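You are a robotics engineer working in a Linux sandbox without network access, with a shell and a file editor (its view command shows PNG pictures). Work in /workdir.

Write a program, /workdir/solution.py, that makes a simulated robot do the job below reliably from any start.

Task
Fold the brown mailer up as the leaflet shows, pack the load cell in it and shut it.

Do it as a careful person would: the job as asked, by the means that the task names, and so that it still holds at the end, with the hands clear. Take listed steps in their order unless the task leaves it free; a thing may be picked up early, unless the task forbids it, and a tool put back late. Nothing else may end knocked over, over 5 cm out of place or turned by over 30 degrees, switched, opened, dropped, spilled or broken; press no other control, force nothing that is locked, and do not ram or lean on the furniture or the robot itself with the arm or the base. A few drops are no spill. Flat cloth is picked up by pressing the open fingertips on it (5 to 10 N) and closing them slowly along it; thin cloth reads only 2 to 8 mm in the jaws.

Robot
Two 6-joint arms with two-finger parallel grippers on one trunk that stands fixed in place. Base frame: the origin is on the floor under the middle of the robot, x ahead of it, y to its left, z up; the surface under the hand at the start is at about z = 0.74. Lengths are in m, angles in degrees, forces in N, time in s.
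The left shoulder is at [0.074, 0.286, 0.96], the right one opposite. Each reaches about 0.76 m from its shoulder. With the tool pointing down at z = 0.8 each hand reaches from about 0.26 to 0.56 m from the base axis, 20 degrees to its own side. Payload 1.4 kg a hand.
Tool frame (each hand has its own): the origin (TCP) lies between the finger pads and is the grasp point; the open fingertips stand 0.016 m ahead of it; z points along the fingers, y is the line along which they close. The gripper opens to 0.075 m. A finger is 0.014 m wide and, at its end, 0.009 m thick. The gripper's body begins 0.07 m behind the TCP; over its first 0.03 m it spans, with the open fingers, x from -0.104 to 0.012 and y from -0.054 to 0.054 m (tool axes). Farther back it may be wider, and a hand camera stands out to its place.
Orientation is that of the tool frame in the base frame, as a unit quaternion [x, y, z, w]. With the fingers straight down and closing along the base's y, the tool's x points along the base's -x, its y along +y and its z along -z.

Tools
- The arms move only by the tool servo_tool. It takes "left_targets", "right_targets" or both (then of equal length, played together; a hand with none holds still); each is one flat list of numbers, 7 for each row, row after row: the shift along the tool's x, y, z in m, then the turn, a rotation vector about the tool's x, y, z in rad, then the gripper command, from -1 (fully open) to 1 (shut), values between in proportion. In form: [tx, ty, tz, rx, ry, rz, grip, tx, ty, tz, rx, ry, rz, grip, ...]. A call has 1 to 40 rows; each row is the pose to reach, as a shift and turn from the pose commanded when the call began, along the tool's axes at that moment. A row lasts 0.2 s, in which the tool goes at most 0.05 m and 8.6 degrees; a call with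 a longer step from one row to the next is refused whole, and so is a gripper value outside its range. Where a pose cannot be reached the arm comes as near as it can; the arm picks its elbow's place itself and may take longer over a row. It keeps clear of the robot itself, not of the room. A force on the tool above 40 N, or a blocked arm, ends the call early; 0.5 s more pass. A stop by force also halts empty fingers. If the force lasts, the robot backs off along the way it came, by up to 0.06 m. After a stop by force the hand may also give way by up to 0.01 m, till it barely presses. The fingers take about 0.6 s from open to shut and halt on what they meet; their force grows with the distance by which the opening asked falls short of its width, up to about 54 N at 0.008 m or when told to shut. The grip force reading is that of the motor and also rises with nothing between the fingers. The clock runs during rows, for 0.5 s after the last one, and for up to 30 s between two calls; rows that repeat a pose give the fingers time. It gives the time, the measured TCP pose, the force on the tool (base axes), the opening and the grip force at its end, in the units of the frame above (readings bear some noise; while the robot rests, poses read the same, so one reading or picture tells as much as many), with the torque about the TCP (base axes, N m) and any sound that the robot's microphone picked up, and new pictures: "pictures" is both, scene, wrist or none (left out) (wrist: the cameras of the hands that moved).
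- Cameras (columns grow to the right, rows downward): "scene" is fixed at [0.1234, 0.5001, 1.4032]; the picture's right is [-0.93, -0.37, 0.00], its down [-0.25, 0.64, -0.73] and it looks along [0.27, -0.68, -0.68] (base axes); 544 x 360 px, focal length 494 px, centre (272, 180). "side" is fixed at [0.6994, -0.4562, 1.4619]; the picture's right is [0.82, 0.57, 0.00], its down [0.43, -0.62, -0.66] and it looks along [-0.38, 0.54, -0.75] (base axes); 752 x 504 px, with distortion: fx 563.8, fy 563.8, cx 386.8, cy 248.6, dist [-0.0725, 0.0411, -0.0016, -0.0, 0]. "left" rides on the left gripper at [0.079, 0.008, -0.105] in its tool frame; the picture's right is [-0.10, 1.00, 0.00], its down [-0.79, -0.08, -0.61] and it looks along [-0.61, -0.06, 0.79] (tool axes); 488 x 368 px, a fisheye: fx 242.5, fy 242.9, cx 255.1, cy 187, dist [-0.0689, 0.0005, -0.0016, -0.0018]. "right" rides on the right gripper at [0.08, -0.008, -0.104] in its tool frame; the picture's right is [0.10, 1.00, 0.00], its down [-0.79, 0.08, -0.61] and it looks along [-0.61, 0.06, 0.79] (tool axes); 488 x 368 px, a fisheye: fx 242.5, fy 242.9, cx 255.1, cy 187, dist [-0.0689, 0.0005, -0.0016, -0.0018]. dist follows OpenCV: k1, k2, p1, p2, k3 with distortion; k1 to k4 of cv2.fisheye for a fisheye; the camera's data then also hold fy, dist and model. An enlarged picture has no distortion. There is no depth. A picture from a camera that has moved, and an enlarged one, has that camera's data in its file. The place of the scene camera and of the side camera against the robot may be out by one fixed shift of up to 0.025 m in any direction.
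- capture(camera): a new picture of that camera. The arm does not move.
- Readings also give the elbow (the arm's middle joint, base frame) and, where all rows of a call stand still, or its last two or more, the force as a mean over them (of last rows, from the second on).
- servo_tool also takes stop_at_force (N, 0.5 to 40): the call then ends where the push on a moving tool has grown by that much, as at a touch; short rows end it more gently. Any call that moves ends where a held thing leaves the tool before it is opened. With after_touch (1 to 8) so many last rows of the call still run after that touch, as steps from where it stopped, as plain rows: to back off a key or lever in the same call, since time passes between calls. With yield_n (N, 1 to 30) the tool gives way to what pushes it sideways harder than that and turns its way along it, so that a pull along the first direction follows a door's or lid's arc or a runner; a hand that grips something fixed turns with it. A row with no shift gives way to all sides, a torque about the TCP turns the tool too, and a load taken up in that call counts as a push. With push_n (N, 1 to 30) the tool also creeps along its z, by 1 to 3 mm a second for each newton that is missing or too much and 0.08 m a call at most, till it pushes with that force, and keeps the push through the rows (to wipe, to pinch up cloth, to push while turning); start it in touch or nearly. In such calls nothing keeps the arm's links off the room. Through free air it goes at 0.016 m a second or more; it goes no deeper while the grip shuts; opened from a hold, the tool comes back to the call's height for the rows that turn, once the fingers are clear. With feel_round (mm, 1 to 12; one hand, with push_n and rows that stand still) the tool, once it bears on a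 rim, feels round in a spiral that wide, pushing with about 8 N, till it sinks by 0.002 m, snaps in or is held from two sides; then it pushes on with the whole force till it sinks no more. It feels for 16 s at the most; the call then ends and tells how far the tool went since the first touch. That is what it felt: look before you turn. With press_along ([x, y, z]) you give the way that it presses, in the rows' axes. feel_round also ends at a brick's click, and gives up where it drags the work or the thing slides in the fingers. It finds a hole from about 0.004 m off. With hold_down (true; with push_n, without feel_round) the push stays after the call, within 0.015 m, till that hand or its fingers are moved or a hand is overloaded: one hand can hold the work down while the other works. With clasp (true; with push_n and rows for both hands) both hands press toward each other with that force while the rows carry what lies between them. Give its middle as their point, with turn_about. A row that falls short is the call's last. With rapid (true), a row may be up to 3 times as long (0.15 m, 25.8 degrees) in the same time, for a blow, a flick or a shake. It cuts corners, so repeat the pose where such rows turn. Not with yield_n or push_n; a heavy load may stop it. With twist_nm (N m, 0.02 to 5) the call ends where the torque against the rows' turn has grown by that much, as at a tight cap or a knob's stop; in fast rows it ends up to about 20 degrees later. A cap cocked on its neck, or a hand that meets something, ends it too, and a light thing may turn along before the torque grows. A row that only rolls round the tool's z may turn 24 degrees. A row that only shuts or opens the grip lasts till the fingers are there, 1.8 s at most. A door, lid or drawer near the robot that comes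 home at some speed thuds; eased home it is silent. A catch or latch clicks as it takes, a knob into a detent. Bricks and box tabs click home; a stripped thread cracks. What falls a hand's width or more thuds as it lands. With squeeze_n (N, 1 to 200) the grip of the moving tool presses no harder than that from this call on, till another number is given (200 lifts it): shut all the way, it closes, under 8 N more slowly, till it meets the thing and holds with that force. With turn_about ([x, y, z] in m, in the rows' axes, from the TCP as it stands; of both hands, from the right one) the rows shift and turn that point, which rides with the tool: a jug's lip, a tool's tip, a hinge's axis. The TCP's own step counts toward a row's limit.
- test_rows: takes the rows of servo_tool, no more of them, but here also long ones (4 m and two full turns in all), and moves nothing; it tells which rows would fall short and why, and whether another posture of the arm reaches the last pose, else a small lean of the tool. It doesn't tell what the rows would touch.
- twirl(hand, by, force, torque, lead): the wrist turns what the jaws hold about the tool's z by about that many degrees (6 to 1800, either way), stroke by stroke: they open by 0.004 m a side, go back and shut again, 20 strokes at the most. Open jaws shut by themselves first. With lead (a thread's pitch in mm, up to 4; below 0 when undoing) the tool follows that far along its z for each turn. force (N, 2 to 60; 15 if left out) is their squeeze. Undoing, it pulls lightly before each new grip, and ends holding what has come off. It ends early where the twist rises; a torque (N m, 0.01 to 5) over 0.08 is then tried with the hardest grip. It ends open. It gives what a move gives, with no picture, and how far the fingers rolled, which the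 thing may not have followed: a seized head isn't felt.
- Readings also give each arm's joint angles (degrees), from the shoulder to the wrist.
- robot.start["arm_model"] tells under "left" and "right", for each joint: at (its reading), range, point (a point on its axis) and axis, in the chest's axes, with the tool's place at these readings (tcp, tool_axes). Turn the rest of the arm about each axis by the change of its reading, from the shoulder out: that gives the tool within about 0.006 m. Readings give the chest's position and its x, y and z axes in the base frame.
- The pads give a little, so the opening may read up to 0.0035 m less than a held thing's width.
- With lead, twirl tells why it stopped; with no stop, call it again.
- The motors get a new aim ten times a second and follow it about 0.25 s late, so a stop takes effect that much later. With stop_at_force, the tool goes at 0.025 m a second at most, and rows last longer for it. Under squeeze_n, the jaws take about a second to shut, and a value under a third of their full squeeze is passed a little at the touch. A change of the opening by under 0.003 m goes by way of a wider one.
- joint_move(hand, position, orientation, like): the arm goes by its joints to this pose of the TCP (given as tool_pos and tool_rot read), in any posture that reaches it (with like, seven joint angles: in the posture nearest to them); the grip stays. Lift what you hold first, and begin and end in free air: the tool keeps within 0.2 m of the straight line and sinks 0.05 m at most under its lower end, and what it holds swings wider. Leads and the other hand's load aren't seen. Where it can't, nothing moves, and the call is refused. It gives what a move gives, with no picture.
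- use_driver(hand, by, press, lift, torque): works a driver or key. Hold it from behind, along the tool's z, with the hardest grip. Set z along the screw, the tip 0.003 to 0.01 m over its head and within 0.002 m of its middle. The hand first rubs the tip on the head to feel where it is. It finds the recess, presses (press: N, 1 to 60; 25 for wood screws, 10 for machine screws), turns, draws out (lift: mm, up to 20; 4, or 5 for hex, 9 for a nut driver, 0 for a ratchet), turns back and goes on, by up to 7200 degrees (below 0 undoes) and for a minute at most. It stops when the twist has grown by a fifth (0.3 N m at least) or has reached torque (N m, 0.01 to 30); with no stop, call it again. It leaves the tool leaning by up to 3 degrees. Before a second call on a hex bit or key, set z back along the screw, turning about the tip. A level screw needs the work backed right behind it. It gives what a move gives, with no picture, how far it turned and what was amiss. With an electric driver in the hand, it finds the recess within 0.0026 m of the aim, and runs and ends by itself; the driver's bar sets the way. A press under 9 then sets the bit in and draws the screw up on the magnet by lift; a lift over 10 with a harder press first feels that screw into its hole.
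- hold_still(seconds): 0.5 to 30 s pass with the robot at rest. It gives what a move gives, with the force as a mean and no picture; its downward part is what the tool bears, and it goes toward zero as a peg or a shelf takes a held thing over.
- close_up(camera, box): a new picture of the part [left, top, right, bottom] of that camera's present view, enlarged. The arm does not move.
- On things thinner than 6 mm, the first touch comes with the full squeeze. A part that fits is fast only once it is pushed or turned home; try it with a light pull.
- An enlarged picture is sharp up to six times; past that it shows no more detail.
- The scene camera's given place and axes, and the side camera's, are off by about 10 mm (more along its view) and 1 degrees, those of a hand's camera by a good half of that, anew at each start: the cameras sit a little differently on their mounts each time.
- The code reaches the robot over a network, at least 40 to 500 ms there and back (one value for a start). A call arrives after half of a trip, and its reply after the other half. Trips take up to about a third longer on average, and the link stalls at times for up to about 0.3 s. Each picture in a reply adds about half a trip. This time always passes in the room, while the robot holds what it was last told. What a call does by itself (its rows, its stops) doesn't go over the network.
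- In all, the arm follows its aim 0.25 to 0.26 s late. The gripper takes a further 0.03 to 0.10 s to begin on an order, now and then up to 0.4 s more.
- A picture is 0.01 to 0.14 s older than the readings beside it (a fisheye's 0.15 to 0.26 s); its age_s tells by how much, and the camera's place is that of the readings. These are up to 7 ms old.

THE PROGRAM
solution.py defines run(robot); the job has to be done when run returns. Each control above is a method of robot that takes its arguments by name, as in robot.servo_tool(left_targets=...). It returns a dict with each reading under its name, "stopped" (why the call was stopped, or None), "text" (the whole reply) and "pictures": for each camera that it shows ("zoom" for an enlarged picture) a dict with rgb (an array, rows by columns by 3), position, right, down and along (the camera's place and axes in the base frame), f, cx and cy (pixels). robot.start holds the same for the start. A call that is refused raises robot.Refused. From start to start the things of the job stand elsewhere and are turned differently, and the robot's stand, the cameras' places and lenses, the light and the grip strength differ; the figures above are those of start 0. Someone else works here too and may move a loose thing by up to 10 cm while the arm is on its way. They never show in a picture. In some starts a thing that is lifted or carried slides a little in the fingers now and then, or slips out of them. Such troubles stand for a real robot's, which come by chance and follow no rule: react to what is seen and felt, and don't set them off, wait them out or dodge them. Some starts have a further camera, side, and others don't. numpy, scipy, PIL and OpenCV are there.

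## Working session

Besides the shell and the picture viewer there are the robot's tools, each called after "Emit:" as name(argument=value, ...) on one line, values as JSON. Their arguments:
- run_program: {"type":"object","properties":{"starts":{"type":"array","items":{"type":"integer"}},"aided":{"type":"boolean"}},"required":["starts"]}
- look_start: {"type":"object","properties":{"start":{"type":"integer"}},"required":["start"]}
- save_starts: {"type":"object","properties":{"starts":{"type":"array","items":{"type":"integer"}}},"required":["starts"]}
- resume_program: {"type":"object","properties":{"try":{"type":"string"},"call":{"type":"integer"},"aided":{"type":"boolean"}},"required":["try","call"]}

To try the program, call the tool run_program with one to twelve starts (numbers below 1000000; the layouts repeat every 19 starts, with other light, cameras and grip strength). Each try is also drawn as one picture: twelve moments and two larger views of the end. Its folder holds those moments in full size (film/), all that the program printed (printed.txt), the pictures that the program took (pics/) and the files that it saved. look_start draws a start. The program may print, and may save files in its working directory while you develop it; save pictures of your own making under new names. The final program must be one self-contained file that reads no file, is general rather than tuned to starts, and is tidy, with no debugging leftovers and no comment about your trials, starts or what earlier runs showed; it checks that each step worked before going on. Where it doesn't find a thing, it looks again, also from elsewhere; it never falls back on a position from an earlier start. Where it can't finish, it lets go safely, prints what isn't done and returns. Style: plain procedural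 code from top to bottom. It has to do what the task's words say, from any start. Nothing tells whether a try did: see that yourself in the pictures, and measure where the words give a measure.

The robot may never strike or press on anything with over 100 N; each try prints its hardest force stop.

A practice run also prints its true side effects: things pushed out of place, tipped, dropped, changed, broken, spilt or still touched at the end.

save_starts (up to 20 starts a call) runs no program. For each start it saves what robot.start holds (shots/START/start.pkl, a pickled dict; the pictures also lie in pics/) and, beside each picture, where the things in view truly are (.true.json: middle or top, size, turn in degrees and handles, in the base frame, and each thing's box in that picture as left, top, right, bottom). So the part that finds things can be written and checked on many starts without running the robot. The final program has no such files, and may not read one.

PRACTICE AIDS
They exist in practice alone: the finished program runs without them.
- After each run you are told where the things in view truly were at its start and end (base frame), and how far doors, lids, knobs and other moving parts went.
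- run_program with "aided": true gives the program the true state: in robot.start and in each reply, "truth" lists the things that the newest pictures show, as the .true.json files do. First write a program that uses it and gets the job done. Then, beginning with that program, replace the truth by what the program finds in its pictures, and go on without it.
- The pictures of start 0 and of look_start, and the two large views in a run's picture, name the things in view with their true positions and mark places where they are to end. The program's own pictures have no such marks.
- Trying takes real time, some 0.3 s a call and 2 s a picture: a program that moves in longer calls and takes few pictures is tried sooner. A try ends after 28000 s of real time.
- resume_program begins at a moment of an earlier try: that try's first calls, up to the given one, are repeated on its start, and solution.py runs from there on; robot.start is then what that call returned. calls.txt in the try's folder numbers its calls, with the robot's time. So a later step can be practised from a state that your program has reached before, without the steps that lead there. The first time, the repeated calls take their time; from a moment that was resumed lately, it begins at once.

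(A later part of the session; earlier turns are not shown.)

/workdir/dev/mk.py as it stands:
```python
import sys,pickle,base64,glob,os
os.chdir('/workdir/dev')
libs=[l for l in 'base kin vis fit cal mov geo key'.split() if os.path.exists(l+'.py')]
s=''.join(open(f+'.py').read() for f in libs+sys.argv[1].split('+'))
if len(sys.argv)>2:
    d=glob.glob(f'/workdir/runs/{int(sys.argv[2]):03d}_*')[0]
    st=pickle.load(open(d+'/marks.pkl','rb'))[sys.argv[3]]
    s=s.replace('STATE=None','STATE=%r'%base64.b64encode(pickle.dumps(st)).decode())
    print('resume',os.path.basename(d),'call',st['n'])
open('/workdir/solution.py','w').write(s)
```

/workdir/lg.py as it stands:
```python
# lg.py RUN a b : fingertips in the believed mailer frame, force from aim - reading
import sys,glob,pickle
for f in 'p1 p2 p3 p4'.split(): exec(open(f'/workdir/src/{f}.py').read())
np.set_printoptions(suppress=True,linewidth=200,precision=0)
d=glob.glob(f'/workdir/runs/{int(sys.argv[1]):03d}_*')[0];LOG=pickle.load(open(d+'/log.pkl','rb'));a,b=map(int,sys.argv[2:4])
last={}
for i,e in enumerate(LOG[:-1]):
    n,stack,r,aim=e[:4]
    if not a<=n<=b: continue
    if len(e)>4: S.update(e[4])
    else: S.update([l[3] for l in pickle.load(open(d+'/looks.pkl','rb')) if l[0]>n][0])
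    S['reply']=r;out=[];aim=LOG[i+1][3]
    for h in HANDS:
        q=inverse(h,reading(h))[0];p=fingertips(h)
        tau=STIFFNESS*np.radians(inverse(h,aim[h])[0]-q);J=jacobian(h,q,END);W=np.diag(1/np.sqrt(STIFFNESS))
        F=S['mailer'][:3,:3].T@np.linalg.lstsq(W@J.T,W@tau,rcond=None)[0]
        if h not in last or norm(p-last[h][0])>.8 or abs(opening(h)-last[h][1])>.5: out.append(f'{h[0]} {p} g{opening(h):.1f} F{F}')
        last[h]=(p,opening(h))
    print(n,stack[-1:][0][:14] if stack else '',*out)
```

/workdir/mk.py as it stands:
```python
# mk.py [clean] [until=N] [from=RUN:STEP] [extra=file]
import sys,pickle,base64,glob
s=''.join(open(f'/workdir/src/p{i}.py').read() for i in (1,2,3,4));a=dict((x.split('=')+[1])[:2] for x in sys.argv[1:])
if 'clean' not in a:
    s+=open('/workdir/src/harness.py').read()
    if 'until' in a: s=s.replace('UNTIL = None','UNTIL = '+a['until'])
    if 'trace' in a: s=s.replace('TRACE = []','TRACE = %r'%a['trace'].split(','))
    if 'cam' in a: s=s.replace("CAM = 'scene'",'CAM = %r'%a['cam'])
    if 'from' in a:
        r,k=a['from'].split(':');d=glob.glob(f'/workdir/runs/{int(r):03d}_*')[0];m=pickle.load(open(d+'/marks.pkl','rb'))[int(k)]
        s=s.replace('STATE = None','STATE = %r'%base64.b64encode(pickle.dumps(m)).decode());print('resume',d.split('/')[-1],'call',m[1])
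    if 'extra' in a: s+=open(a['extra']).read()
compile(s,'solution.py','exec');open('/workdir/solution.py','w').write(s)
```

```bash
cd /workdir; for d in $(ls -d runs/0* | tail -3); do echo "#### $d"; cut -c1-200 $d/out.txt; done
```

```text
#### runs/067_start10
== 0 find the blank call 0 t 0.0 
== 1 calibrate the arms call 8 t 10.3 
  cal 13 worst 3.5 [ 1.8 -0.2 -0.2 -2.6  0.8 -1.8] [-1.   0.3 -0.1  1.2  3.1  0.7] q 0.9420289855072463
== 2 set the load cell aside call 24 t 69.3 {'tape': -152, 'near': 208, 'far': 664, 'left': 308}
  25 cell [ 548. -161.] [  1. -20.]
  34 cell [ 597. -155.] [  2. -22.]
== 3 raise the front wall call 35 t 98.9 
  37 look l [406  32 -74] [  5.9 -10.5  -1.3]  q 0.96
  45 look l [406  33 -74] [ 6.2 -9.7 -1.2] front=9/9 q 0.97
  53 look l [405  33 -74] [ 5.7 -9.6 -1.3] front=30/28 q 0.96
  61 look l [405  33 -74] [ 6.  -9.6 -1.4] front=47/46 q 0.97
  69 look l [408  34 -75] [ 5.6 -9.9 -1.5] front=55/54 q 0.98
== 4 raise the back wall call 69 t 165.2 
  71 look l [407  34 -75] [ 5.3 -9.6 -1.6] front=55/54 q 0.98
  80 look l [411  14   5] [  5.4 -11.9  -1.8] front=54/54 q 1.00
  82 look r [411  16   5] [ 5.5 -9.6 -1.5] front=55/54 q 0.99
  103 look r [409  19   6] [  5.4 -10.2  -1.2] front=47/47 back=73/74 lid=-0/-1 q 0.96
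== 5 turn the mailer to face the robot call 103 t 263.1 
  105 look r [410  19   6] [ 5.5 -9.8 -1.1] front=46/47 back=74/74 q 0.94
  114 look r [441 105 -73] [ 8.9 -9.8 -1.8] front=53/54 back=72/68 q 0.95
  116 look l [439 104 -73] [  7.3 -11.3  -2.1] front=55/54 back=70/68 q 0.94
  125 look l [421 110 -89] [ 8.8 -9.6 -2. ] front=55/54 back=69/68 q 0.95
== 6 fold the left ears in call 125 t 323.5 
  126 look r [421 111 -89] [ 8.9 -8.6 -2.1] front=54/54 back=69/68 q 0.99
  132 look l [419 116 -88] [ 9.1 -9.4 -1.8] front=89/89 back=69/67 q 0.94
  141 look l [419 114 -88] [  7.7 -10.   -2.1] front=92/89 back=68/64 frontearL=90/79 backearL=87/83 q 0.95
== 7 fold the right ears in call 141 t 367.8 
  142 look l [418 114 -88] [ 7.3 -9.8 -2.2] front=92/89 back=68/64 frontearL=90/79 q 0.94
  151 look r [421 114 -88] [ 8.6 -9.7 -1.4] front=88/89 back=66/64 frontearL=90/79 q 0.95
  160 look r [421 114 -88] [ 8.9 -9.5 -1.3] front=88/89 back=67/63 frontearL=90/79 frontearR=83/79 backearR=84/85 q 0.95
== 8 raise the right side wall call 160 t 415.5 
  161 look r [421 115 -88] [ 8.9 -8.8 -1.3] front=88/89 back=65/63 frontearL=90/79 q 0.96
  170 look r [421 116 -88] [ 8.9 -8.2 -1.3] front=88/89 back=64/63 outerR=45/90 frontearL=90/79 q 0.98
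== 9 roll the left side wall over call 170 t 439.4 
  171 look r [421 116 -88] [ 9.  -8.4 -1.4] front=88/89 back=64/63 outerR=45/90 frontearL=90/79 q 0.97
  180 look l [422 115 -88] [  7.6 -10.2  -2.1] front=89/89 back=65/63 frontearL=90/79 q 0.92
  194 look r [425 111 -88] [  6.5 -12.   -0.7] front=79/76 back=69/63 outerL=86/90 topL=86/71 innerL=98/109 q 0.79
  201 look r [425 114 -88] [ 8.4 -9.1 -1.3] front=77/75 back=90/89 lid=0/1 topL=86/70 innerL=98/110 q 0.83
  202 look r [425 112 -88] [  8.1 -11.4  -0.6] front=81/75 back=89/89 topL=86/70 innerL=98/110 q 0.75
>> 206 Trying to roll the left side wall over: the right hand missed the front wall.
  215 look r [425 114 -88] [  5.9 -11.6  -1.9] front=61/56 back=88/89 topL=86/70 innerL=98/108 q 0.73
  222 look l [427 121 -87] [ 8.7 -9.7 -1.2] front=88/88 back=76/74 outerL=86/50 topL=86/52 innerL=98/65 q 0.59 0.57 0.79
>> 229 Trying to roll the left side wall over: the left inner wall did not come down.
  238 look r [446 117 -87] [ 6.3 -8.8 -1.2] front=58/54 back=70/72 outerL=86/16 topL=88/54 innerL=98/65 frontearL=90/79 q 0.66
  244 look l [446 119 -87] [  7.7 -11.6  -1.8] front=90/89 back=70/70 outerL=86/16 topL=88/54 innerL=98/65 frontearL=90/79 q 0.67
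>> 251 Trying to roll the left side wall over: the left inner wall did not come down.
FAILED 9
#### runs/067_start12
== 0 find the blank call 0 t 0.0 
== 1 calibrate the arms call 8 t 10.2 
  cal 13 worst 2.6 [-0.2 -0.2  0.4  0.8  1.9  0.2] [ 0.9  0.8 -1.2  1.   1.9  1.7] q 0.8709677419354839
== 2 set the load cell aside call 24 t 71.0 {'tape': -184, 'near': 244, 'far': 655, 'left': 280}
  25 cell [ 377. -177.] [-2. -1.]
  34 cell [ 588. -188.] [-9. -6.]
== 3 raise the front wall call 35 t 99.4 
  37 look l [389  62   0] [-1.   2.   0.8]  q 1.00
  45 look l [389  63   0] [-0.7  3.3  0.9] front=16/15 q 0.99
  53 look l [390  74   1] [-1.3  4.4  0.5] front=31/31 q 0.99
  61 look l [390  78   0] [-0.9  4.   0.5] front=56/53 q 0.99
== 4 raise the back wall call 61 t 162.1 
  63 look r [389  80   0] [-2.   5.6  0.5] front=53/53 q 0.95
  72 look r [414  10   6] [-1.5  4.9  0.7] front=54/53 q 0.98
  74 look r [413  10   6] [-1.6  5.1  0.6] front=53/53 q 1.00
  95 look r [411  15   6] [-1.3  5.4  1. ] front=44/44 back=70/75 lid=6/-1 q 0.89
== 5 turn the mailer to face the robot call 95 t 258.6 
  97 look r [411  16   6] [-0.8  5.8  1. ] front=44/44 back=73/75 q 0.91
  106 look r [435  76 -71] [-2.   5.8  0.8] front=53/53 back=71/70 q 0.95
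  108 look l [436  74 -71] [-0.9  4.   0.5] front=53/53 back=71/70 q 0.96
  117 look l [421  78 -89] [-1.2  4.2  1.1] front=53/53 back=70/69 q 0.95
== 6 fold the left ears in call 117 t 318.2 
  118 look r [420  80 -89] [-2.   6.   1.3] front=53/53 back=69/69 q 1.00
  124 look l [422  85 -88] [-0.4  5.6  0.4] front=90/88 back=70/68 q 0.94
  133 look l [421  82 -88] [-0.7  4.3  0.3] front=90/88 back=66/64 frontearL=83/81 backearL=87/85 q 0.95
== 7 fold the right ears in call 133 t 361.9 
  134 look l [421  82 -88] [-1.1  4.   0.3] front=88/88 back=66/64 q 0.96
  143 look r [421  85 -88] [-1.6  6.7  1.4] front=87/89 back=66/64 q 0.97
  152 look r [424  91 -86] [-1.5  6.7  0.9] front=84/90 back=75/75 frontearR=84/80 backearR=26/27 q 0.99
  157 look r [424  90 -86] [-1.6  6.6  0.6] front=85/90 back=72/65 lid=-10/-0 backearR=83/85 q 0.91
== 8 raise the right side wall call 157 t 425.4 
  158 look r [424  90 -86] [-1.6  6.7  0.6] front=89/90 back=69/65 q 0.96
  167 look r [424  88 -87] [-1.2  6.9  0.7] front=85/89 back=68/65 outerR=45/91 q 0.97
== 9 roll the left side wall over call 167 t 448.8 
  168 look r [424  87 -87] [-0.8  6.1  0.7] front=85/89 back=67/65 outerR=45/91 q 0.98
  177 look l [425  87 -88] [-1.3  4.6  0.4] front=90/89 back=67/66 q 0.96
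>> 187 Trying to roll the left side wall over: the left inner wall did not come down.
  196 look r [437  90 -83] [-3.7  5.3  1.2] front=55/53 back=65/66 outerL=90/0 topL=89/0 innerL=97/0 q 0.77
  202 look l [436  93 -83] [-1.7  4.3  0.4] front=90/89 back=66/66 outerL=90/0 topL=89/0 innerL=97/0 q 0.72
>> 209 Trying to roll the left side wall over: the left inner wall did not come down.
  218 look r [445  96 -78] [-5.4  4.5  1.3] front=59/53 back=63/66 outerL=87/0 topL=88/0 innerL=98/0 q 0.69
  224 look l [446 101 -78] [-3.1  4.2  0.3] front=89/88 back=66/66 outerL=87/0 topL=88/0 innerL=98/0 q 0.72
>> 231 Trying to roll the left side wall over: the left inner wall did not come down.
FAILED 9
#### runs/067_start7
== 0 find the blank call 0 t 0.0 
== 1 calibrate the arms call 8 t 11.4 
  cal 11 worst 3.2 [-1.7  0.2 -0.2 -0.1 -0.6 -4.2] [ 0.7 -0.1 -0.2 -2.4 -0.2  2.1] q 0.27802690582959644
== 2 set the load cell aside call 24 t 73.5 {'tape': -80, 'near': 156, 'far': 592, 'left': 384}
  25 cell [ 339. -117.] [ 9. 10.]
  ! 27 ['carry_cell'] right hand out of reach, approached as far as the arm can row 2 (row 2: the arm would meet the other arm; short by 0.019 m and 0.0 degrees)
   refused joint_move ['set_cell_aside', 'carry_cell', 'set_aim'] it found no way there; nothing moved
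  ! 28 ['carry_cell'] right hand out of reach, approached as far as the arm can row 1 (row 1: the arm would meet the other arm; short by 0.009 m and 0.0 degrees)
   refused joint_move ['set_cell_aside', 'carry_cell', 'set_aim'] it found no way there; nothing moved
  ! 29 ['carry_cell'] right hand out of reach, approached as far as the arm can row 1 (row 1: the arm would meet the other arm; short by 0.022 m and 0.0 degrees)
   refused joint_move ['set_cell_aside', 'carry_cell', 'set_aim'] it found no way there; nothing moved
  ! 30 ['carry_cell'] right hand out of reach, approached as far as the arm can row 1 (row 1: the arm would meet the other arm; short by 0.015 m and 0.0 degrees)
>> 31 Trying to set the load cell aside: the load cell slipped out.
  40 cell [ 339. -117.] [ 9. 10.]
  49 cell [542. -79.] [ 7. 11.]
== 3 raise the front wall call 50 t 129.0 
  52 look l [338  93 -95] [7.4 5.4 1. ]  q 0.94
  59 look l [347  82 -95] [7.  5.6 1.4]  q 0.98
  66 look l [347  81 -95] [7.8 6.3 1.4]  q 0.98
  73 look l [346  80 -95] [7.2 5.5 1.3]  q 0.98
  80 look l [346  80 -95] [7.4 5.4 1.4]  q 0.98
  87 look l [346  80 -95] [6.5 5.3 1.4]  q 0.98
  94 look l [346  80 -95] [6.7 5.9 1.3]  q 0.98
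  101 look l [345  79 -95] [7.4 5.3 1.4]  q 0.98
  108 look l [345  79 -95] [7.  5.5 1.4]  q 0.98
  115 look l [345  79 -95] [6.9 5.5 1.4]  q 0.98
  122 look l [346  79 -95] [7.5 5.4 1.4]  q 0.98
  129 look l [345  79 -95] [7.5 5.5 1.4]  q 0.99
  136 look l [345  79 -95] [6.9 5.5 1.3]  q 0.98
  143 look l [345  79 -95] [7.2 5.4 1.3]  q 0.98
  150 look l [346  79 -95] [7.5 5.5 1.4]  q 0.98
  157 look l [345  79 -95] [7.4 5.4 1.4]  q 0.98
>> 157 Trying to raise the front wall: the front wall does not come up.
  164 look r [343  83 -94] [5.1 8.9 1.7]  q 1.00
  171 look l [353  74 -95] [8.  6.4 1.4]  q 0.98
  173 look l [353  75 -95] [7.8 6.6 1.5]  q 0.98
  181 look l [355  75 -94] [8.7 7.5 1.6] front=6/15 q 0.96
  ! 186 ['wedge_edge'] stopped stopped in row 3 (left hand): the force on the tool passed its limit at 40 N (the readings are from after the 
>> 188 Trying to raise the front wall: stopped in row 3 (left hand): the force on the tool passed its limit at 40 N (the readings are from after the stop); the commanded pose is now the measured one.
  195 look l [356  75 -95] [7.5 5.6 0.8] front=15/17 q 0.99
  203 look l [356  76 -95] [8.1 7.1 1.3] front=33/33 q 0.98
  211 look l [362  75 -94] [8.1 7.2 1.7] front=57/57 q 0.98
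== 4 raise the back wall call 211 t 599.2 
  213 look l [362  75 -94] [8.4 7.1 1.8] front=57/57 q 0.98
  222 look l [392  75   6] [9.1 7.5 1.7] front=60/57 q 0.99
  224 look r [388  77   6] [4.7 9.6 1.9] front=57/57 q 0.99
  245 look r [389  78   6] [5.9 9.4 1.8] front=46/46 back=71/74 lid=4/-1 q 0.93
== 5 turn the mailer to face the robot call 245 t 699.9 
  247 look l [390  77   5] [7.3 7.5 1.3] front=46/46 back=68/74 q 0.84
  256 look l [426 181 -89] [ 6.8 12.1  1. ] front=57/57 back=71/69 q 0.86
== 6 fold the left ears in call 256 t 732.3 
  257 look r [423 182 -89] [ 3.9 12.8  1. ] front=56/57 back=70/69 q 0.99
  ! 262 ['hold_front'] right hand out of reach, approached as far as the arm can row 3 (row 3: the arm would meet the other arm; short by 0.003 m and 3.0 degrees)
  ! 263 ['set_aim'] the right forearm leant on something, up to 9 N 
  264 look l [422 187 -88] [ 5.4 11.9  1.1] front=89/88 back=68/68 q 0.91
  273 look l [430 177 -90] [ 5.9 12.4  0.9] front=91/90 back=74/74 frontearL=84/80 backearL=25/22 q 0.89
  278 look l [430 176 -90] [ 5.8 10.4  1.1] front=90/90 back=67/65 backearL=87/82 q 0.91
== 7 fold the right ears in call 278 t 795.7 
  279 look l [430 176 -90] [ 5.5 10.3  0.9] front=90/90 back=65/65 q 0.92
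  288 look r [433 177 -90] [ 5.1 11.8  0.9] front=89/89 back=66/66 q 0.89
  297 look r [433 178 -90] [ 5.4 12.   0.9] front=89/89 back=64/64 frontearR=85/80 backearR=82/85 q 0.91
== 8 raise the right side wall call 297 t 844.8 
  298 look r [433 177 -90] [ 5.3 11.5  0.9] front=89/89 back=64/64 q 0.91
  307 look r [434 180 -90] [ 5.  12.5  1.1] front=89/89 back=63/64 outerR=45/90 q 0.91
== 9 roll the left side wall over call 307 t 870.4 
  308 look r [434 179 -90] [ 5.4 12.4  1.1] front=89/89 back=61/64 outerR=45/90 q 0.91
  317 look l [435 178 -90] [ 4.6 10.7  0.8] front=90/89 back=65/64 q 0.88
  ! 326 ['tuck_side'] stopped stopped in row 5 (left hand): the held thing left the tool; the commanded pose is now the measured one
  ! 328 ['set_aim'] heard click
  334 look r [436 177 -90] [4.1 8.6 1.4] front=86/85 back=66/64 outerL=88/90 topL=86/82 innerL=98/99 q 0.82
  341 look r [436 178 -91] [ 4.3 11.9  1.3] front=80/80 back=74/74 lid=11/12 q 0.79
  ! 346 ['pull_back_wall'] stopped stopped in row 7 (left hand): the held thing left the tool; the commanded pose is now the measured one
  351 look r [420 172 -94] [ 9.8  6.4 -0.5] front=76/80 back=84/74 lid=0/12 q 0.65
  352 look r [417 173 -93] [7.3 7.1 0.1] front=78/80 back=83/74 lid=1/12 q 0.68
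  ! 363 ['seat_tab'] stopped stopped in row 7 (left hand): the held thing left the tool; the commanded pose is now the measured one
  371 look l [419 177 -92] [ 5.9 11.2  1.4] front=87/88 back=78/73 outerL=89/89 topL=-11/81 innerL=92/98 q 0.85
>> 371 Trying to roll the left side wall over: the left inner wall did not lock.
  381 look r [420 174 -91] [7.3 7.7 1.6] front=84/88 back=77/73 topL=-11/81 q 0.57 0.56 0.65
  387 look l [419 179 -91] [ 5.3 10.2  1.4] front=87/89 back=76/73 topL=-11/81 q 0.86
  398 look r [419 180 -91] [ 4.6 10.9  1.2] front=89/89 back=75/73 outerL=88/90 topL=88/81 innerL=98/99 q 0.79
  405 look r [418 178 -92] [ 5.  11.9  0.9] front=79/80 back=76/74 lid=11/14 q 0.79
  ! 410 ['pull_back_wall'] stopped stopped in row 5 (left hand): the held thing left the tool; the commanded pose is now the measured one
  415 look r [415 172 -94] [7.9 6.7 0.2] front=78/80 back=82/74 lid=5/14 q 0.60 0.66
  416 look r [415 172 -94] [8.1 5.6 0.1] front=79/80 back=82/74 lid=4/14 q 0.59 0.62
  432 look l [415 177 -92] [ 5.7 11.   1.1] front=86/88 back=78/73 outerL=90/89 topL=24/81 innerL=58/98 q 0.84
>> 432 Trying to roll the left side wall over: the left inner wall did not lock.
  441 look r [413 172 -92] [4.2 5.5 1.1] front=89/88 back=81/73 lid=4/13 topL=24/81 innerL=58/98 q 0.71
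  447 look l [415 177 -91] [ 5.4 10.1  0.9] front=86/88 back=76/73 topL=24/81 innerL=58/98 q 0.87
  458 look r [417 177 -92] [ 5.7 11.   1.1] front=88/89 back=76/73 outerL=89/90 topL=87/82 innerL=98/98 q 0.78
  465 look r [414 176 -92] [ 4.2 11.   1.7] front=80/80 back=73/74 lid=17/15 q 0.80
  ! 470 ['pull_back_wall'] stopped stopped in row 6 (left hand): the held thing left the tool; the commanded pose is now the measured one
  475 look r [413 171 -93] [5.7 7.2 0.6] front=80/80 back=81/74 lid=6/14 q 0.70
  476 look r [413 175 -93] [ 5.9 10.8  1.1] front=79/80 back=79/74 q 0.75
  ! 487 ['seat_tab'] stopped stopped in row 7 (left hand): the held thing left the tool; the commanded pose is now the measured one
  495 look l [413 176 -91] [ 5.5 11.2  1. ] front=90/88 back=76/73 outerL=86/89 topL=26/82 innerL=55/97 q 0.86
>> 495 Trying to roll the left side wall over: the left inner wall did not lock.
FAILED 9
```

```bash
cd /workdir; sed -i "s/d=glob.glob(f'\/workdir\/runs\/{int(sys.argv\[1\]):03d}_\*')\[0\]/d=glob.glob('\/workdir\/runs\/%03d_start%s'%(int(sys.argv[1].split('.')[0]),(sys.argv[1].split('.')+['*'])[1]))[0]/" lg.py; python3 - <<'E'
s=open('/workdir/mk.py').read()
s=s.replace("d=glob.glob(f'/workdir/runs/{int(r):03d}_*')[0]","d=glob.glob('/workdir/runs/%03d_start%s'%(int(r.split('.')[0]),(r.split('.')+['*'])[1]))[0]")
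open('/workdir/mk.py','w').write(s)
E
python3 lg.py 67.12 157 186; echo; python3 lg.py 67.10 180 206; echo; python3 lg.py 67.7 53 73;python3 lg.py 67.7 174 187;  echo;  python3 lg.py 67.12 38 44;python3 lg.py 67.10 38 44
```

```text
157 snapshot l [-28. -46.  37.] g2.4 F[ 2.  0. -4.] r [ 65. -37. 144.] g75.0 F[0. 0. 0.]
158 snapshot l [-29. -46.  37.] g2.4 F[ 2.  0. -4.]
159 lift_side r [212.  -4. 103.] g0.0 F[-1.  0. -1.]
160 lift_side r [202.  -2.  13.] g0.0 F[-1.  0. -1.]
161 lift_side l [-34. -46.  41.] g2.4 F[ 2. -0. -3.]
162 lift_side r [164.  -3.  10.] g0.0 F[-1.  0. -0.]
163 lift_side l [-28. -47.  37.] g2.4 F[ 2.  0. -4.] r [163. -10.  17.] g0.0 F[ 0. -0.  2.]
164 lift_side r [96. -7. 79.] g0.0 F[-0. -0.  1.]
165 raise_right_si r [73. -4. 82.] g9.9 F[-3.  2. -2.]
166 raise_right_si r [157. -20. 160.] g0.1 F[-0.  0.  1.]
167 snapshot r [ 66. -38. 146.] g74.9 F[-0.  1. -1.]
168 snapshot l [-29. -46.  37.] g2.4 F[ 1.  0. -4.] r [ 66. -36. 145.] g74.9 F[ 0.  0. -0.]
169 grip_wall l [-29. -47.  37.] g2.4 F[ 1.  0. -4.] r [ 67. -48. 121.] g30.4 F[0. 0. 0.]
170 grip_wall r [ 53. -48.  71.] g30.4 F[-1.  1. -2.]
171 grip_wall r [ 33. -49.  39.] g30.4 F[-2.  1. -2.]
172 pinch_shut r [ 33. -47.  39.] g2.4 F[-2.  1. -2.]
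173 let_go
174 let_go l [-29. -47.  37.] g22.1 F[ 1.  0. -1.]
175 let_go l [-78. -48. 172.] g22.1 F[-1. -0.  1.]
176 hold_front r [ 32. -45.  38.] g2.4 F[-1.  0. -4.]
177 snapshot l [-63. -49. 151.] g75.0 F[ 0. -0.  0.]
178 lift_side l [-211.   -5.  100.] g0.1 F[ 0.  0. -0.]
179 lift_side l [-203.   -3.    9.] g0.1 F[1. 0. 0.]
180 lift_side r [ 39. -44.  43.] g2.4 F[-2.  0. -4.]
181 lift_side l [-189.   -4.    5.] g0.1 F[11.  3. -4.]
182 lift_side l [-165.   -9.   18.] g0.1 F[ 1. -0.  1.] r [ 32. -45.  38.] g2.4 F[-1.  0. -4.]
183 lift_side l [-92.  -6.  84.] g0.1 F[-0. -0.  1.]
184 tuck_side l [-64.   1.  21.] g49.8 F[ 1.  2. -5.]
185 tuck_side l [-59.  -3.  12.] g38.1 F[ 0. -1.  0.]
186 tuck_side l [-70.   0.  14.] g13.7 F[ 0.  0. -0.]

180 snapshot l [-66. -54. 155.] g74.8 F[-0. -0.  0.] r [ 32. -44.  39.] g2.2 F[-1.  0. -4.]
181 lift_side l [-211.   -4.  101.] g0.0 F[ 0.  0. -0.] r [ 31. -45.  39.] g2.2 F[-1.  0. -4.]
182 lift_side l [-202.   -4.   12.] g0.0 F[ 1.  0. -1.]
183 lift_side r [ 36. -44.  43.] g2.2 F[-0. -0. -3.]
184 lift_side l [-163.   -5.    8.] g0.0 F[0. 0. 1.]
185 lift_side l [-162.   -9.   19.] g0.0 F[-0. -0.  1.] r [ 31. -45.  38.] g2.2 F[-1.  0. -4.]
186 lift_side l [-94.  -7.  81.] g0.0 F[0. 0. 1.]
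187 tuck_side l [-62.   3.  23.] g49.4 F[ 0.  1. -4.]
188 tuck_side l [-56.  -3.  14.] g37.9 F[-0.  1. -2.]
189 tuck_side l [-68.  -1.  15.] g13.6 F[-0.  2. -3.]
190 tuck_side l [-67.  -2.  14.] g13.6 F[-0.  2. -2.]
191 let_go r [ 31. -44.  39.] g2.2 F[-1.  0. -1.]
192 let_go l [-68.   1.  15.] g8.7 F[-0.  1. -1.] r [ 31. -44.  39.] g22.1 F[-1.  0. -1.]
193 let_go r [ 83. -47. 170.] g22.1 F[ 1. -0.  1.]
194 snapshot r [ 97. -38. 125.] g74.7 F[ 0. -0.  1.]
195 close_left_sid l [-72.  -1.  15.] g8.7 F[-0.  1. -1.] r [ 92. -41. 125.] g74.7 F[ 0. -0.  1.]
196 pull_back_wall r [128.  85. 148.] g74.7 F[-1.  1. -1.]
197 pull_back_wall r [ 40.  86. 131.] g74.7 F[-2.  1. -1.]
198 pull_back_wall r [ 37.  -0. 146.] g74.9 F[ 1. -1.  1.]
199 pull_back_wall r [ 37.  58. 142.] g75.0 F[-1.  0. -1.]
200 pull_back_wall r [127.  59. 158.] g75.0 F[ 1. -1.  1.]
201 snapshot r [ 73. -23. 153.] g75.0 F[-0.  0. -1.]
202 snapshot l [-70.  -3.  15.] g8.7 F[-0.  1. -1.] r [ 96. -40. 125.] g75.0 F[0. 0. 0.]
203 grip_wall l [-72.  -2.  15.] g8.7 F[-0.  1. -1.] r [ 69. -52. 122.] g29.6 F[-1.  0. -1.]
204 grip_wall r [ 53. -49.  71.] g29.6 F[-1.  0. -2.]
205 grip_wall r [ 24. -51.  51.] g29.7 F[-2.  2. -4.]
206 pinch_shut l [-74.   1.  16.] g8.7 F[ 0. -0. -1.] r [ 23. -55.  50.] g0.1 F[-2.  2. -4.]

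53 park l [-48. -26. 138.] g74.9 F[ 0.  0. -1.] r [396. -23. 249.] g75.0 F[ 0. -0.  1.]
54 slide_within_r l [ 4. 38. 76.] g0.0 F[ 0.  0. -1.]
55 slide_within_r l [ 5. 42. 14.] g0.0 F[-0.  0. -1.]
56 slide_within_r l [ 4. 38.  3.] g0.0 F[-0.  0. -5.]
57 slide_within_r l [24. 53.  4.] g0.0 F[ 2.  1. -5.]
58 slide_within_r l [22. 52. 70.] g0.0 F[ 0. -0.  2.]
59 snapshot l [-46. -23. 137.] g74.9 F[ 0. -0.  1.] r [382. -33. 249.] g75.0 F[ 0. -0.  1.]
60 park l [-43. -23. 137.] g74.9 F[-0. -0.  1.] r [385. -35. 249.] g75.0 F[ 0. -0.  1.]
61 slide_within_r l [ 3. 38. 75.] g0.0 F[ 0.  0. -1.]
62 slide_within_r l [ 6. 40. 14.] g0.0 F[-0.  0. -1.]
63 slide_within_r l [ 4. 38.  3.] g0.0 F[-0.  0. -5.]
64 slide_within_r l [ 8. 36.  4.] g0.0 F[ 2. -1. -5.]
65 slide_within_r l [ 6. 35. 70.] g0.0 F[ 0. -0.  2.]
66 snapshot l [-47. -22. 136.] g75.1 F[ 0. -1.  1.] r [382. -33. 249.] g75.0 F[ 0. -0.  1.]
67 park l [-43. -24. 136.] g75.1 F[ 0. -1.  1.] r [385. -35. 249.] g75.0 F[ 0. -0.  1.]
68 slide_within_r l [ 4. 38. 75.] g0.0 F[-0.  0. -1.]
69 slide_within_r l [ 4. 41. 15.] g0.0 F[ 0.  0. -1.]
70 slide_within_r l [ 3. 38.  3.] g0.0 F[ 0.  0. -5.]
71 slide_within_r l [ 7. 37.  3.] g0.0 F[ 2. -1. -5.]
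72 slide_within_r l [ 4. 36. 70.] g0.0 F[ 0. -0.  2.]
73 snapshot l [-47. -23. 137.] g74.8 F[ 0. -0.  1.] r [382. -33. 249.] g75.0 F[ 0. -0.  1.]
174 wedge_edge l [-21. -65.  63.] g61.7 F[-0.  0. -2.] r [378. -42. 250.] g75.0 F[ 0. -0.  0.]
175 wedge_edge l [-20. -65.  11.] g61.7 F[-0.  0. -2.]
176 wedge_edge l [-21. -70.   0.] g61.4 F[ -0.  -2. -22.]
177 wedge_edge l [-21. -72.  -0.] g52.3 F[ -0.  -1. -22.]
178 wedge_edge l [-21. -67.  17.] g37.4 F[ -0.  -0. -16.]
179 wedge_edge l [-25. -78.  30.] g49.3 F[1. 1. 1.]
180 wedge_edge l [-22. -66.  76.] g49.3 F[-0. -0.  0.]
181 snapshot l [-44. -24. 136.] g75.1 F[-0. -0.  1.]
182 wedge_edge l [-22. -65.  63.] g61.8 F[-0. -0. -1.] r [379. -45. 250.] g75.0 F[ 0. -0.  0.]
183 wedge_edge l [-22. -66.  10.] g61.8 F[ 0.  0. -1.]
184 wedge_edge l [-21. -70.  -0.] g61.5 F[ -0.  -2. -22.]
185 wedge_edge l [-22. -73.   0.] g48.3 F[ -0.  -1. -23.]
186 wedge_edge l [-24. -71.   4.] g44.1 F[ -0.  -1. -25.]
187 set_aim l [-24. -71.   4.] g46.3 F[-0.  0.  0.]

38 wedge_edge l [ 24. -66.  63.] g62.1 F[-0. -0. -1.] r [-106. -362.  248.] g74.7 F[-0. -0.  2.]
39 wedge_edge l [ 23. -68.  12.] g62.1 F[-0.  0. -1.]
40 wedge_edge l [ 21. -68.  -2.] g61.7 F[  0.  -2. -21.]
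41 wedge_edge l [ 22. -68.  -2.] g50.4 F[  0.  -2. -21.]
42 wedge_edge l [ 23. -60.  15.] g37.9 F[ -0.  -0. -16.]
43 wedge_edge l [ 19. -69.  26.] g49.2 F[0. 0. 1.]
44 wedge_edge l [ 22. -61.  80.] g49.2 F[ 0. -0. -1.]
38 wedge_edge l [-22. -67.  62.] g61.9 F[-0.  0. -1.] r [ 285. -210.  250.] g74.6 F[ 0. -0.  0.]
39 wedge_edge l [-20. -66.  11.] g61.9 F[-0.  0. -1.]
40 wedge_edge l [-23. -70.  -0.] g61.7 F[ -1.  -2. -22.]
41 wedge_edge l [-23. -71.  -1.] g51.7 F[ -1.  -2. -22.]
42 wedge_edge l [-23. -68.  15.] g37.6 F[ -0.  -1. -17.]
43 wedge_edge l [-27. -79.  26.] g49.9 F[1. 1. 1.]
44 wedge_edge l [-22. -64.  75.] g49.9 F[-0. -0.  1.]
```

```bash
cd /workdir && ls && wc -l src/*.py && cat src/p1.py
```

```text
b.sh
dev
dryall.sh
last.sh
lg.py
mk.py
pics
runs
sheet.py
shots
solution.py
src
start0
tools_rect.py
  100 src/harness.py
  275 src/p1.py
  254 src/p2.py
  397 src/p3.py
  816 src/p4.py
 1842 total
"""Fold a flat mailer (FEFCO 0427) as its leaflet shows, pack the load cell in it and shut it.

Lengths are in mm, angles in degrees, forces in N. The mailer's own frame lies under the middle of its
base, with x to its right, y towards the lid and z up. The hand cameras find the mailer and the angles of
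its creases by fitting a model of it to their pictures; the same fit checks each fold.
"""
from functools import lru_cache
from itertools import product

import cv2
import numpy as np
from numpy.linalg import inv, norm
from scipy.optimize import least_squares
from scipy.spatial.transform import Rotation

HANDS = ('left', 'right')
OTHER = {'left': 'right', 'right': 'left'}
SIDE = {'left': -1, 'right': 1}     # the side of the mailer that a hand works on
TAG = {'left': 'L', 'right': 'R'}
TABLE = 740
CARD = 2.8
CELL_RADIUS, CELL_HEIGHT = 26, 36

S = {}                              # all that the program knows of the robot and the room


class Trouble(Exception):
    """A step did not go as meant."""


# ---------------------------------------------------------------- geometry

def cos(a):
    return np.cos(np.radians(a))


def sin(a):
    return np.sin(np.radians(a))


def rx(a):
    c, s = cos(a), sin(a)
    return np.array([[1, 0, 0], [0, c, -s], [0, s, c]])


def ry(a):
    c, s = cos(a), sin(a)
    return np.array([[c, 0, s], [0, 1, 0], [-s, 0, c]])


def rz(a):
    c, s = cos(a), sin(a)
    return np.array([[c, -s, 0], [s, c, 0], [0, 0, 1]])


def spin(vector):
    return cv2.Rodrigues(np.radians(np.array(vector, float)))[0]


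def spin_of(turn):
    return np.degrees(Rotation.from_matrix(turn).as_rotvec())


def pose(place, turn=np.eye(3)):
    matrix = np.eye(4)
    matrix[:3, :3], matrix[:3, 3] = turn, place
    return matrix


def twist(v):
    return pose(v[:3], spin(v[3:6]))


def apply(matrix, points):
    return np.asarray(points) @ matrix[:3, :3].T + matrix[:3, 3]


def on_table(x, y, yaw):
    return pose([x, y, TABLE], rz(yaw))


def azimuth(v):
    return np.degrees(np.arctan2(v[1], v[0]))


def planar(frame):
    return np.array([frame[0, 3], frame[1, 3], azimuth(frame[:3, 0])])


def wrap(a):
    return (a + 180) % 360 - 180


def unit(v):
    return v / (norm(v, axis=-1, keepdims=True) + 1e-9)


# ---------------------------------------------------------------- the arms

LIMITS = np.array([[-148, 173], [-88, 118], [2, 175], [-88, 88], [2, 178], [-118, 118]], float)
STIFFNESS = np.array([80, 80, 80, 10, 10, 10]) * 1000.0     # N mm a radian
LINKS = np.array([[0, 0, 264], [-60, 0, 245], [0, 0, 74]])
WRIST_TO_TOOL = np.array([44.1, 0, 166.3])


def shoulder(hand):
    return np.array([60, -300 * SIDE[hand], 960])


def forward(hand, q):
    """The tool's pose at these joint angles."""
    s = SIDE[hand]
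    turn = rz(s * q[0])
    place = shoulder(hand) + turn @ [20, 0, 0]
    for angle, link in zip(q[1:4], LINKS):
        turn = turn @ ry(angle)
        place = place + turn @ link
    turn = turn @ rx(s * (q[4] - 90)) @ rz(s * q[5])
    return pose(place + turn @ WRIST_TO_TOOL, turn)


def inverse(hand, tool):
    """The joint angles for this pose of the tool, and how far they stay from the arm's limits."""
    s = SIDE[hand]
    wrist = tool[:3, 3] - tool[:3, :3] @ WRIST_TO_TOOL - shoulder(hand)
    heading = azimuth(wrist)
    turn = rz(-heading) @ tool[:3, :3]
    pitch = azimuth([turn[2, 2], turn[0, 2]]) % 360
    roll = -np.degrees(np.arcsin(np.clip(turn[1, 2], -1, 1)))
    rest = rx(-roll) @ ry(-pitch) @ turn
    out = np.hypot(*wrist[:2]) - 20 - LINKS[2, 2] * sin(pitch)
    up = wrist[2] - LINKS[2, 2] * cos(pitch)
    upper, fore = norm(LINKS[:2], axis=1)
    stretch = (out ** 2 + up ** 2 - upper ** 2 - fore ** 2) / (2 * upper * fore)
    bend = np.degrees(np.arccos(np.clip(stretch, -1, 1)))
    lift = azimuth([up, out]) - azimuth([upper + fore * cos(bend), fore * sin(bend)])
    elbow = bend + azimuth([LINKS[1, 2], -LINKS[1, 0]])
    q = np.array([s * heading, lift, elbow, pitch - lift - elbow, 90 + s * roll, s * azimuth(rest[:, 0])])
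    return q, min((q - LIMITS[:, 0]).min(), (LIMITS[:, 1] - q).min(), (0.985 - stretch) * 200)


def jacobian(hand, q, point):
    here = apply(forward(hand, q), point)
    moved = [apply(forward(hand, q + 0.01 * step), point) for step in np.eye(6)]
    return (np.array(moved) - here).T / np.radians(0.01)


@lru_cache
def hand_boxes(gap):
    """The hand as boxes in the tool's frame (middles and half sizes): fingers, body, wrist and camera."""
    slices = ((-7, 4, 17, 7.5), (-20, -8, 4, 8.5), (-34, -20, -8, 11), (-52, -32, -20, 15),
              (-78, -44, -32, 20), (-104, -64, -44, 23))
    boxes = [(x, 8, *sorted([s * gap / 2, s * (gap / 2 + thick)]), z0, z1)
             for x, z0, z1, thick in slices for s in (-1, 1)]
    boxes += [(-104, 12, -54, 54, -86, -64), (-98, -14, -29, 29, -112, -86), (-73, -15, -29, 29, -240, -112),
              (-15, 80, -12, 12, -122, -110), (72, 104, -22, 22, -131, -99)]
    boxes = np.reshape(boxes, (-1, 3, 2))
    return boxes.mean(2), np.ptp(boxes, axis=2) / 2


def hand_corners(tool, gap):
    middles, halves = hand_boxes(gap)
    return apply(tool, middles[:, None] + halves[:, None] * np.array(list(product((-1, 1), repeat=3))))


def box_distance(points, middles, halves):
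    outside = abs(points[:, None] - middles) - halves
    return (norm(np.maximum(outside, 0), axis=2) + np.minimum(outside.max(2), 0)).min()


def reading(hand):
    reply = S['reply']
    return pose(np.array(reply[hand + '_tool_pos']) * 1000,
                Rotation.from_quat(reply[hand + '_tool_rot']).as_matrix())


def tool_pose(hand):
    """Where the tool truly is: its reading, corrected by the calibrated joint offsets."""
    return forward(hand, inverse(hand, reading(hand))[0] + S['offsets'][hand])


def opening(hand):
    return S['reply'][hand + '_opening'] * 1000


# ---------------------------------------------------------------- the mailer

def mirror(outline):
    return [(-x, y) for x, y in outline[::-1]]


def lay_out_panels():
    """Each panel of the flat blank: its parent, a point and the axis of its crease, and its outline."""
    middle = {
        'base': (None, 0, 1, [(73.2, -44), (73.2, 44)]),
        'front': ('base', -44, -1, [(0.1, -81.5), (5.4, -83), (9.4, -86.9), (10.9, -92.4), (70.2, -92.4),
                                    (70.2, -44)]),
        'back': ('base', 44, 1, [(70.2, 44), (70.2, 93.2)]),
        'lid': ('back', 93.2, 1, [(62.3, 93.2), (62.3, 177.6)]),
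        'flap': ('lid', 177.6, 1, [(57.2, 177.6), (57.2, 199), (55.6, 207), (51, 213.8), (44.3, 218.4),
                                   (36.2, 220)])}
    paired = {
        'outer': ('base', 73.2, [(73.2, -44), (79, -45.4), (122.3, -45.4), (122.3, 45.4), (79, 45.4),
                                 (73.2, 44)]),
        'top': ('outer', 122.3, [(122.3, -41.2), (129.2, -41.2), (129.2, 41.2), (122.3, 41.2)]),
        'inner': ('top', 129.2, [(129.2, -41.2), (175.7, -38.4), (175.7, -10), (178.7, -8), (178.7, 8),
                                 (175.7, 10), (175.7, 38.4), (129.2, 41.2)]),
        'frontear': ('front', 70.2, [(70.2, -90.2), (84.5, -89.5), (109.6, -75), (109.6, -50.5), (106, -47),
                                     (70.2, -47)]),
        'backear': ('back', 70.2, [(70.2, 47), (106, 47), (109.6, 50.5), (109.6, 75.5), (84.5, 90),
                                   (70.2, 90.8)]),
        'wing': ('lid', 62.3, [(62.3, 95.8), (69, 97), (76, 101), (83, 107), (89.5, 113.5), (96, 122),
                               (101.8, 131.5), (101.8, 157), (62.3, 170.5)])}
    panels = {name: (parent, np.array([0, y, 0]), np.array([way, 0, 0]), np.array(half + mirror(half)))
              for name, (parent, y, way, half) in middle.items()}
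    for (name, (parent, x, outline)), hand in product(paired.items(), HANDS):
        s, tag = SIDE[hand], TAG[hand]
        panels[name + tag] = (parent if parent in middle else parent + tag, np.array([s * x, 0, 0]),
                              np.array([0, -s, 0]), np.array(outline if s > 0 else mirror(outline)))
    return panels


def rim_points(spacing):
    """Points all along the panels' outlines: place, the step along the outline there, and the panel."""
    places, steps, owners = [], [], []
    for index, (_, _, _, outline) in enumerate(PANELS.values()):
        outline = np.c_[outline, np.zeros(len(outline))]
        for a, b in zip(outline, np.roll(outline, -1, 0)):
            count = max(1, int(norm(b - a) / spacing))
            places += [a + (b - a) * (i + 0.5) / count for i in range(count)]
            steps += [(b - a) / count] * count
            owners += [index] * count
    return np.array(places), np.array(steps), np.array(owners)


PANELS = lay_out_panels()
FINE_RIM, COARSE_RIM = rim_points(4), rim_points(10)
STENCIL_ORIGIN = np.array([200, 150])
STENCILS = np.array([cv2.fillPoly(np.zeros((800, 800), np.uint8),
                                  [np.int32((outline + STENCIL_ORIGIN) * 16)], 1, shift=3)
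                     for _, _, _, outline in PANELS.values()])


def panel_frames(angles):
    """For each panel, the pose that takes it from the flat blank to its place at these crease angles."""
    frames = {'base': pose([0, 0, CARD / 2])}
    for name, (parent, point, axis, _) in PANELS.items():
        if parent:
            turn = spin(axis * angles.get(name, 0))
            frames[name] = frames[parent] @ pose(point - turn @ point, turn)
    return frames


def placed_panels(frame, angles):
    return frame @ np.array(list(panel_frames(angles).values()))


def place_points(frames, points, owners):
    return np.einsum('nij,nj->ni', frames[owners, :3, :3], points) + frames[owners, :3, 3]


def first_hit(frames, points, faces):
    """Where rays from the origin first meet card; 1 is at the given points, infinity is nowhere."""
    back = inv(frames)
    eye, rays = back[:, :3, 3], points @ back[:, :3, :3].transpose(0, 2, 1)
    nearest = np.full(len(points), np.inf)
    for face in faces:
        along = (face - eye[:, 2:]) / np.where(abs(rays[..., 2]) < 1e-6, 1e-6, rays[..., 2])
        spot = np.clip((eye[:, None, :2] + along[..., None] * rays[..., :2] + STENCIL_ORIGIN) * 2 + 0.5, 0, 799)
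        column, row = spot.astype(int).transpose(2, 0, 1)
        met = (STENCILS[np.arange(len(frames))[:, None], row, column] > 0) & (along > 0)
        nearest = np.minimum(nearest, np.where(met, along, np.inf).min(0))
    return nearest
```

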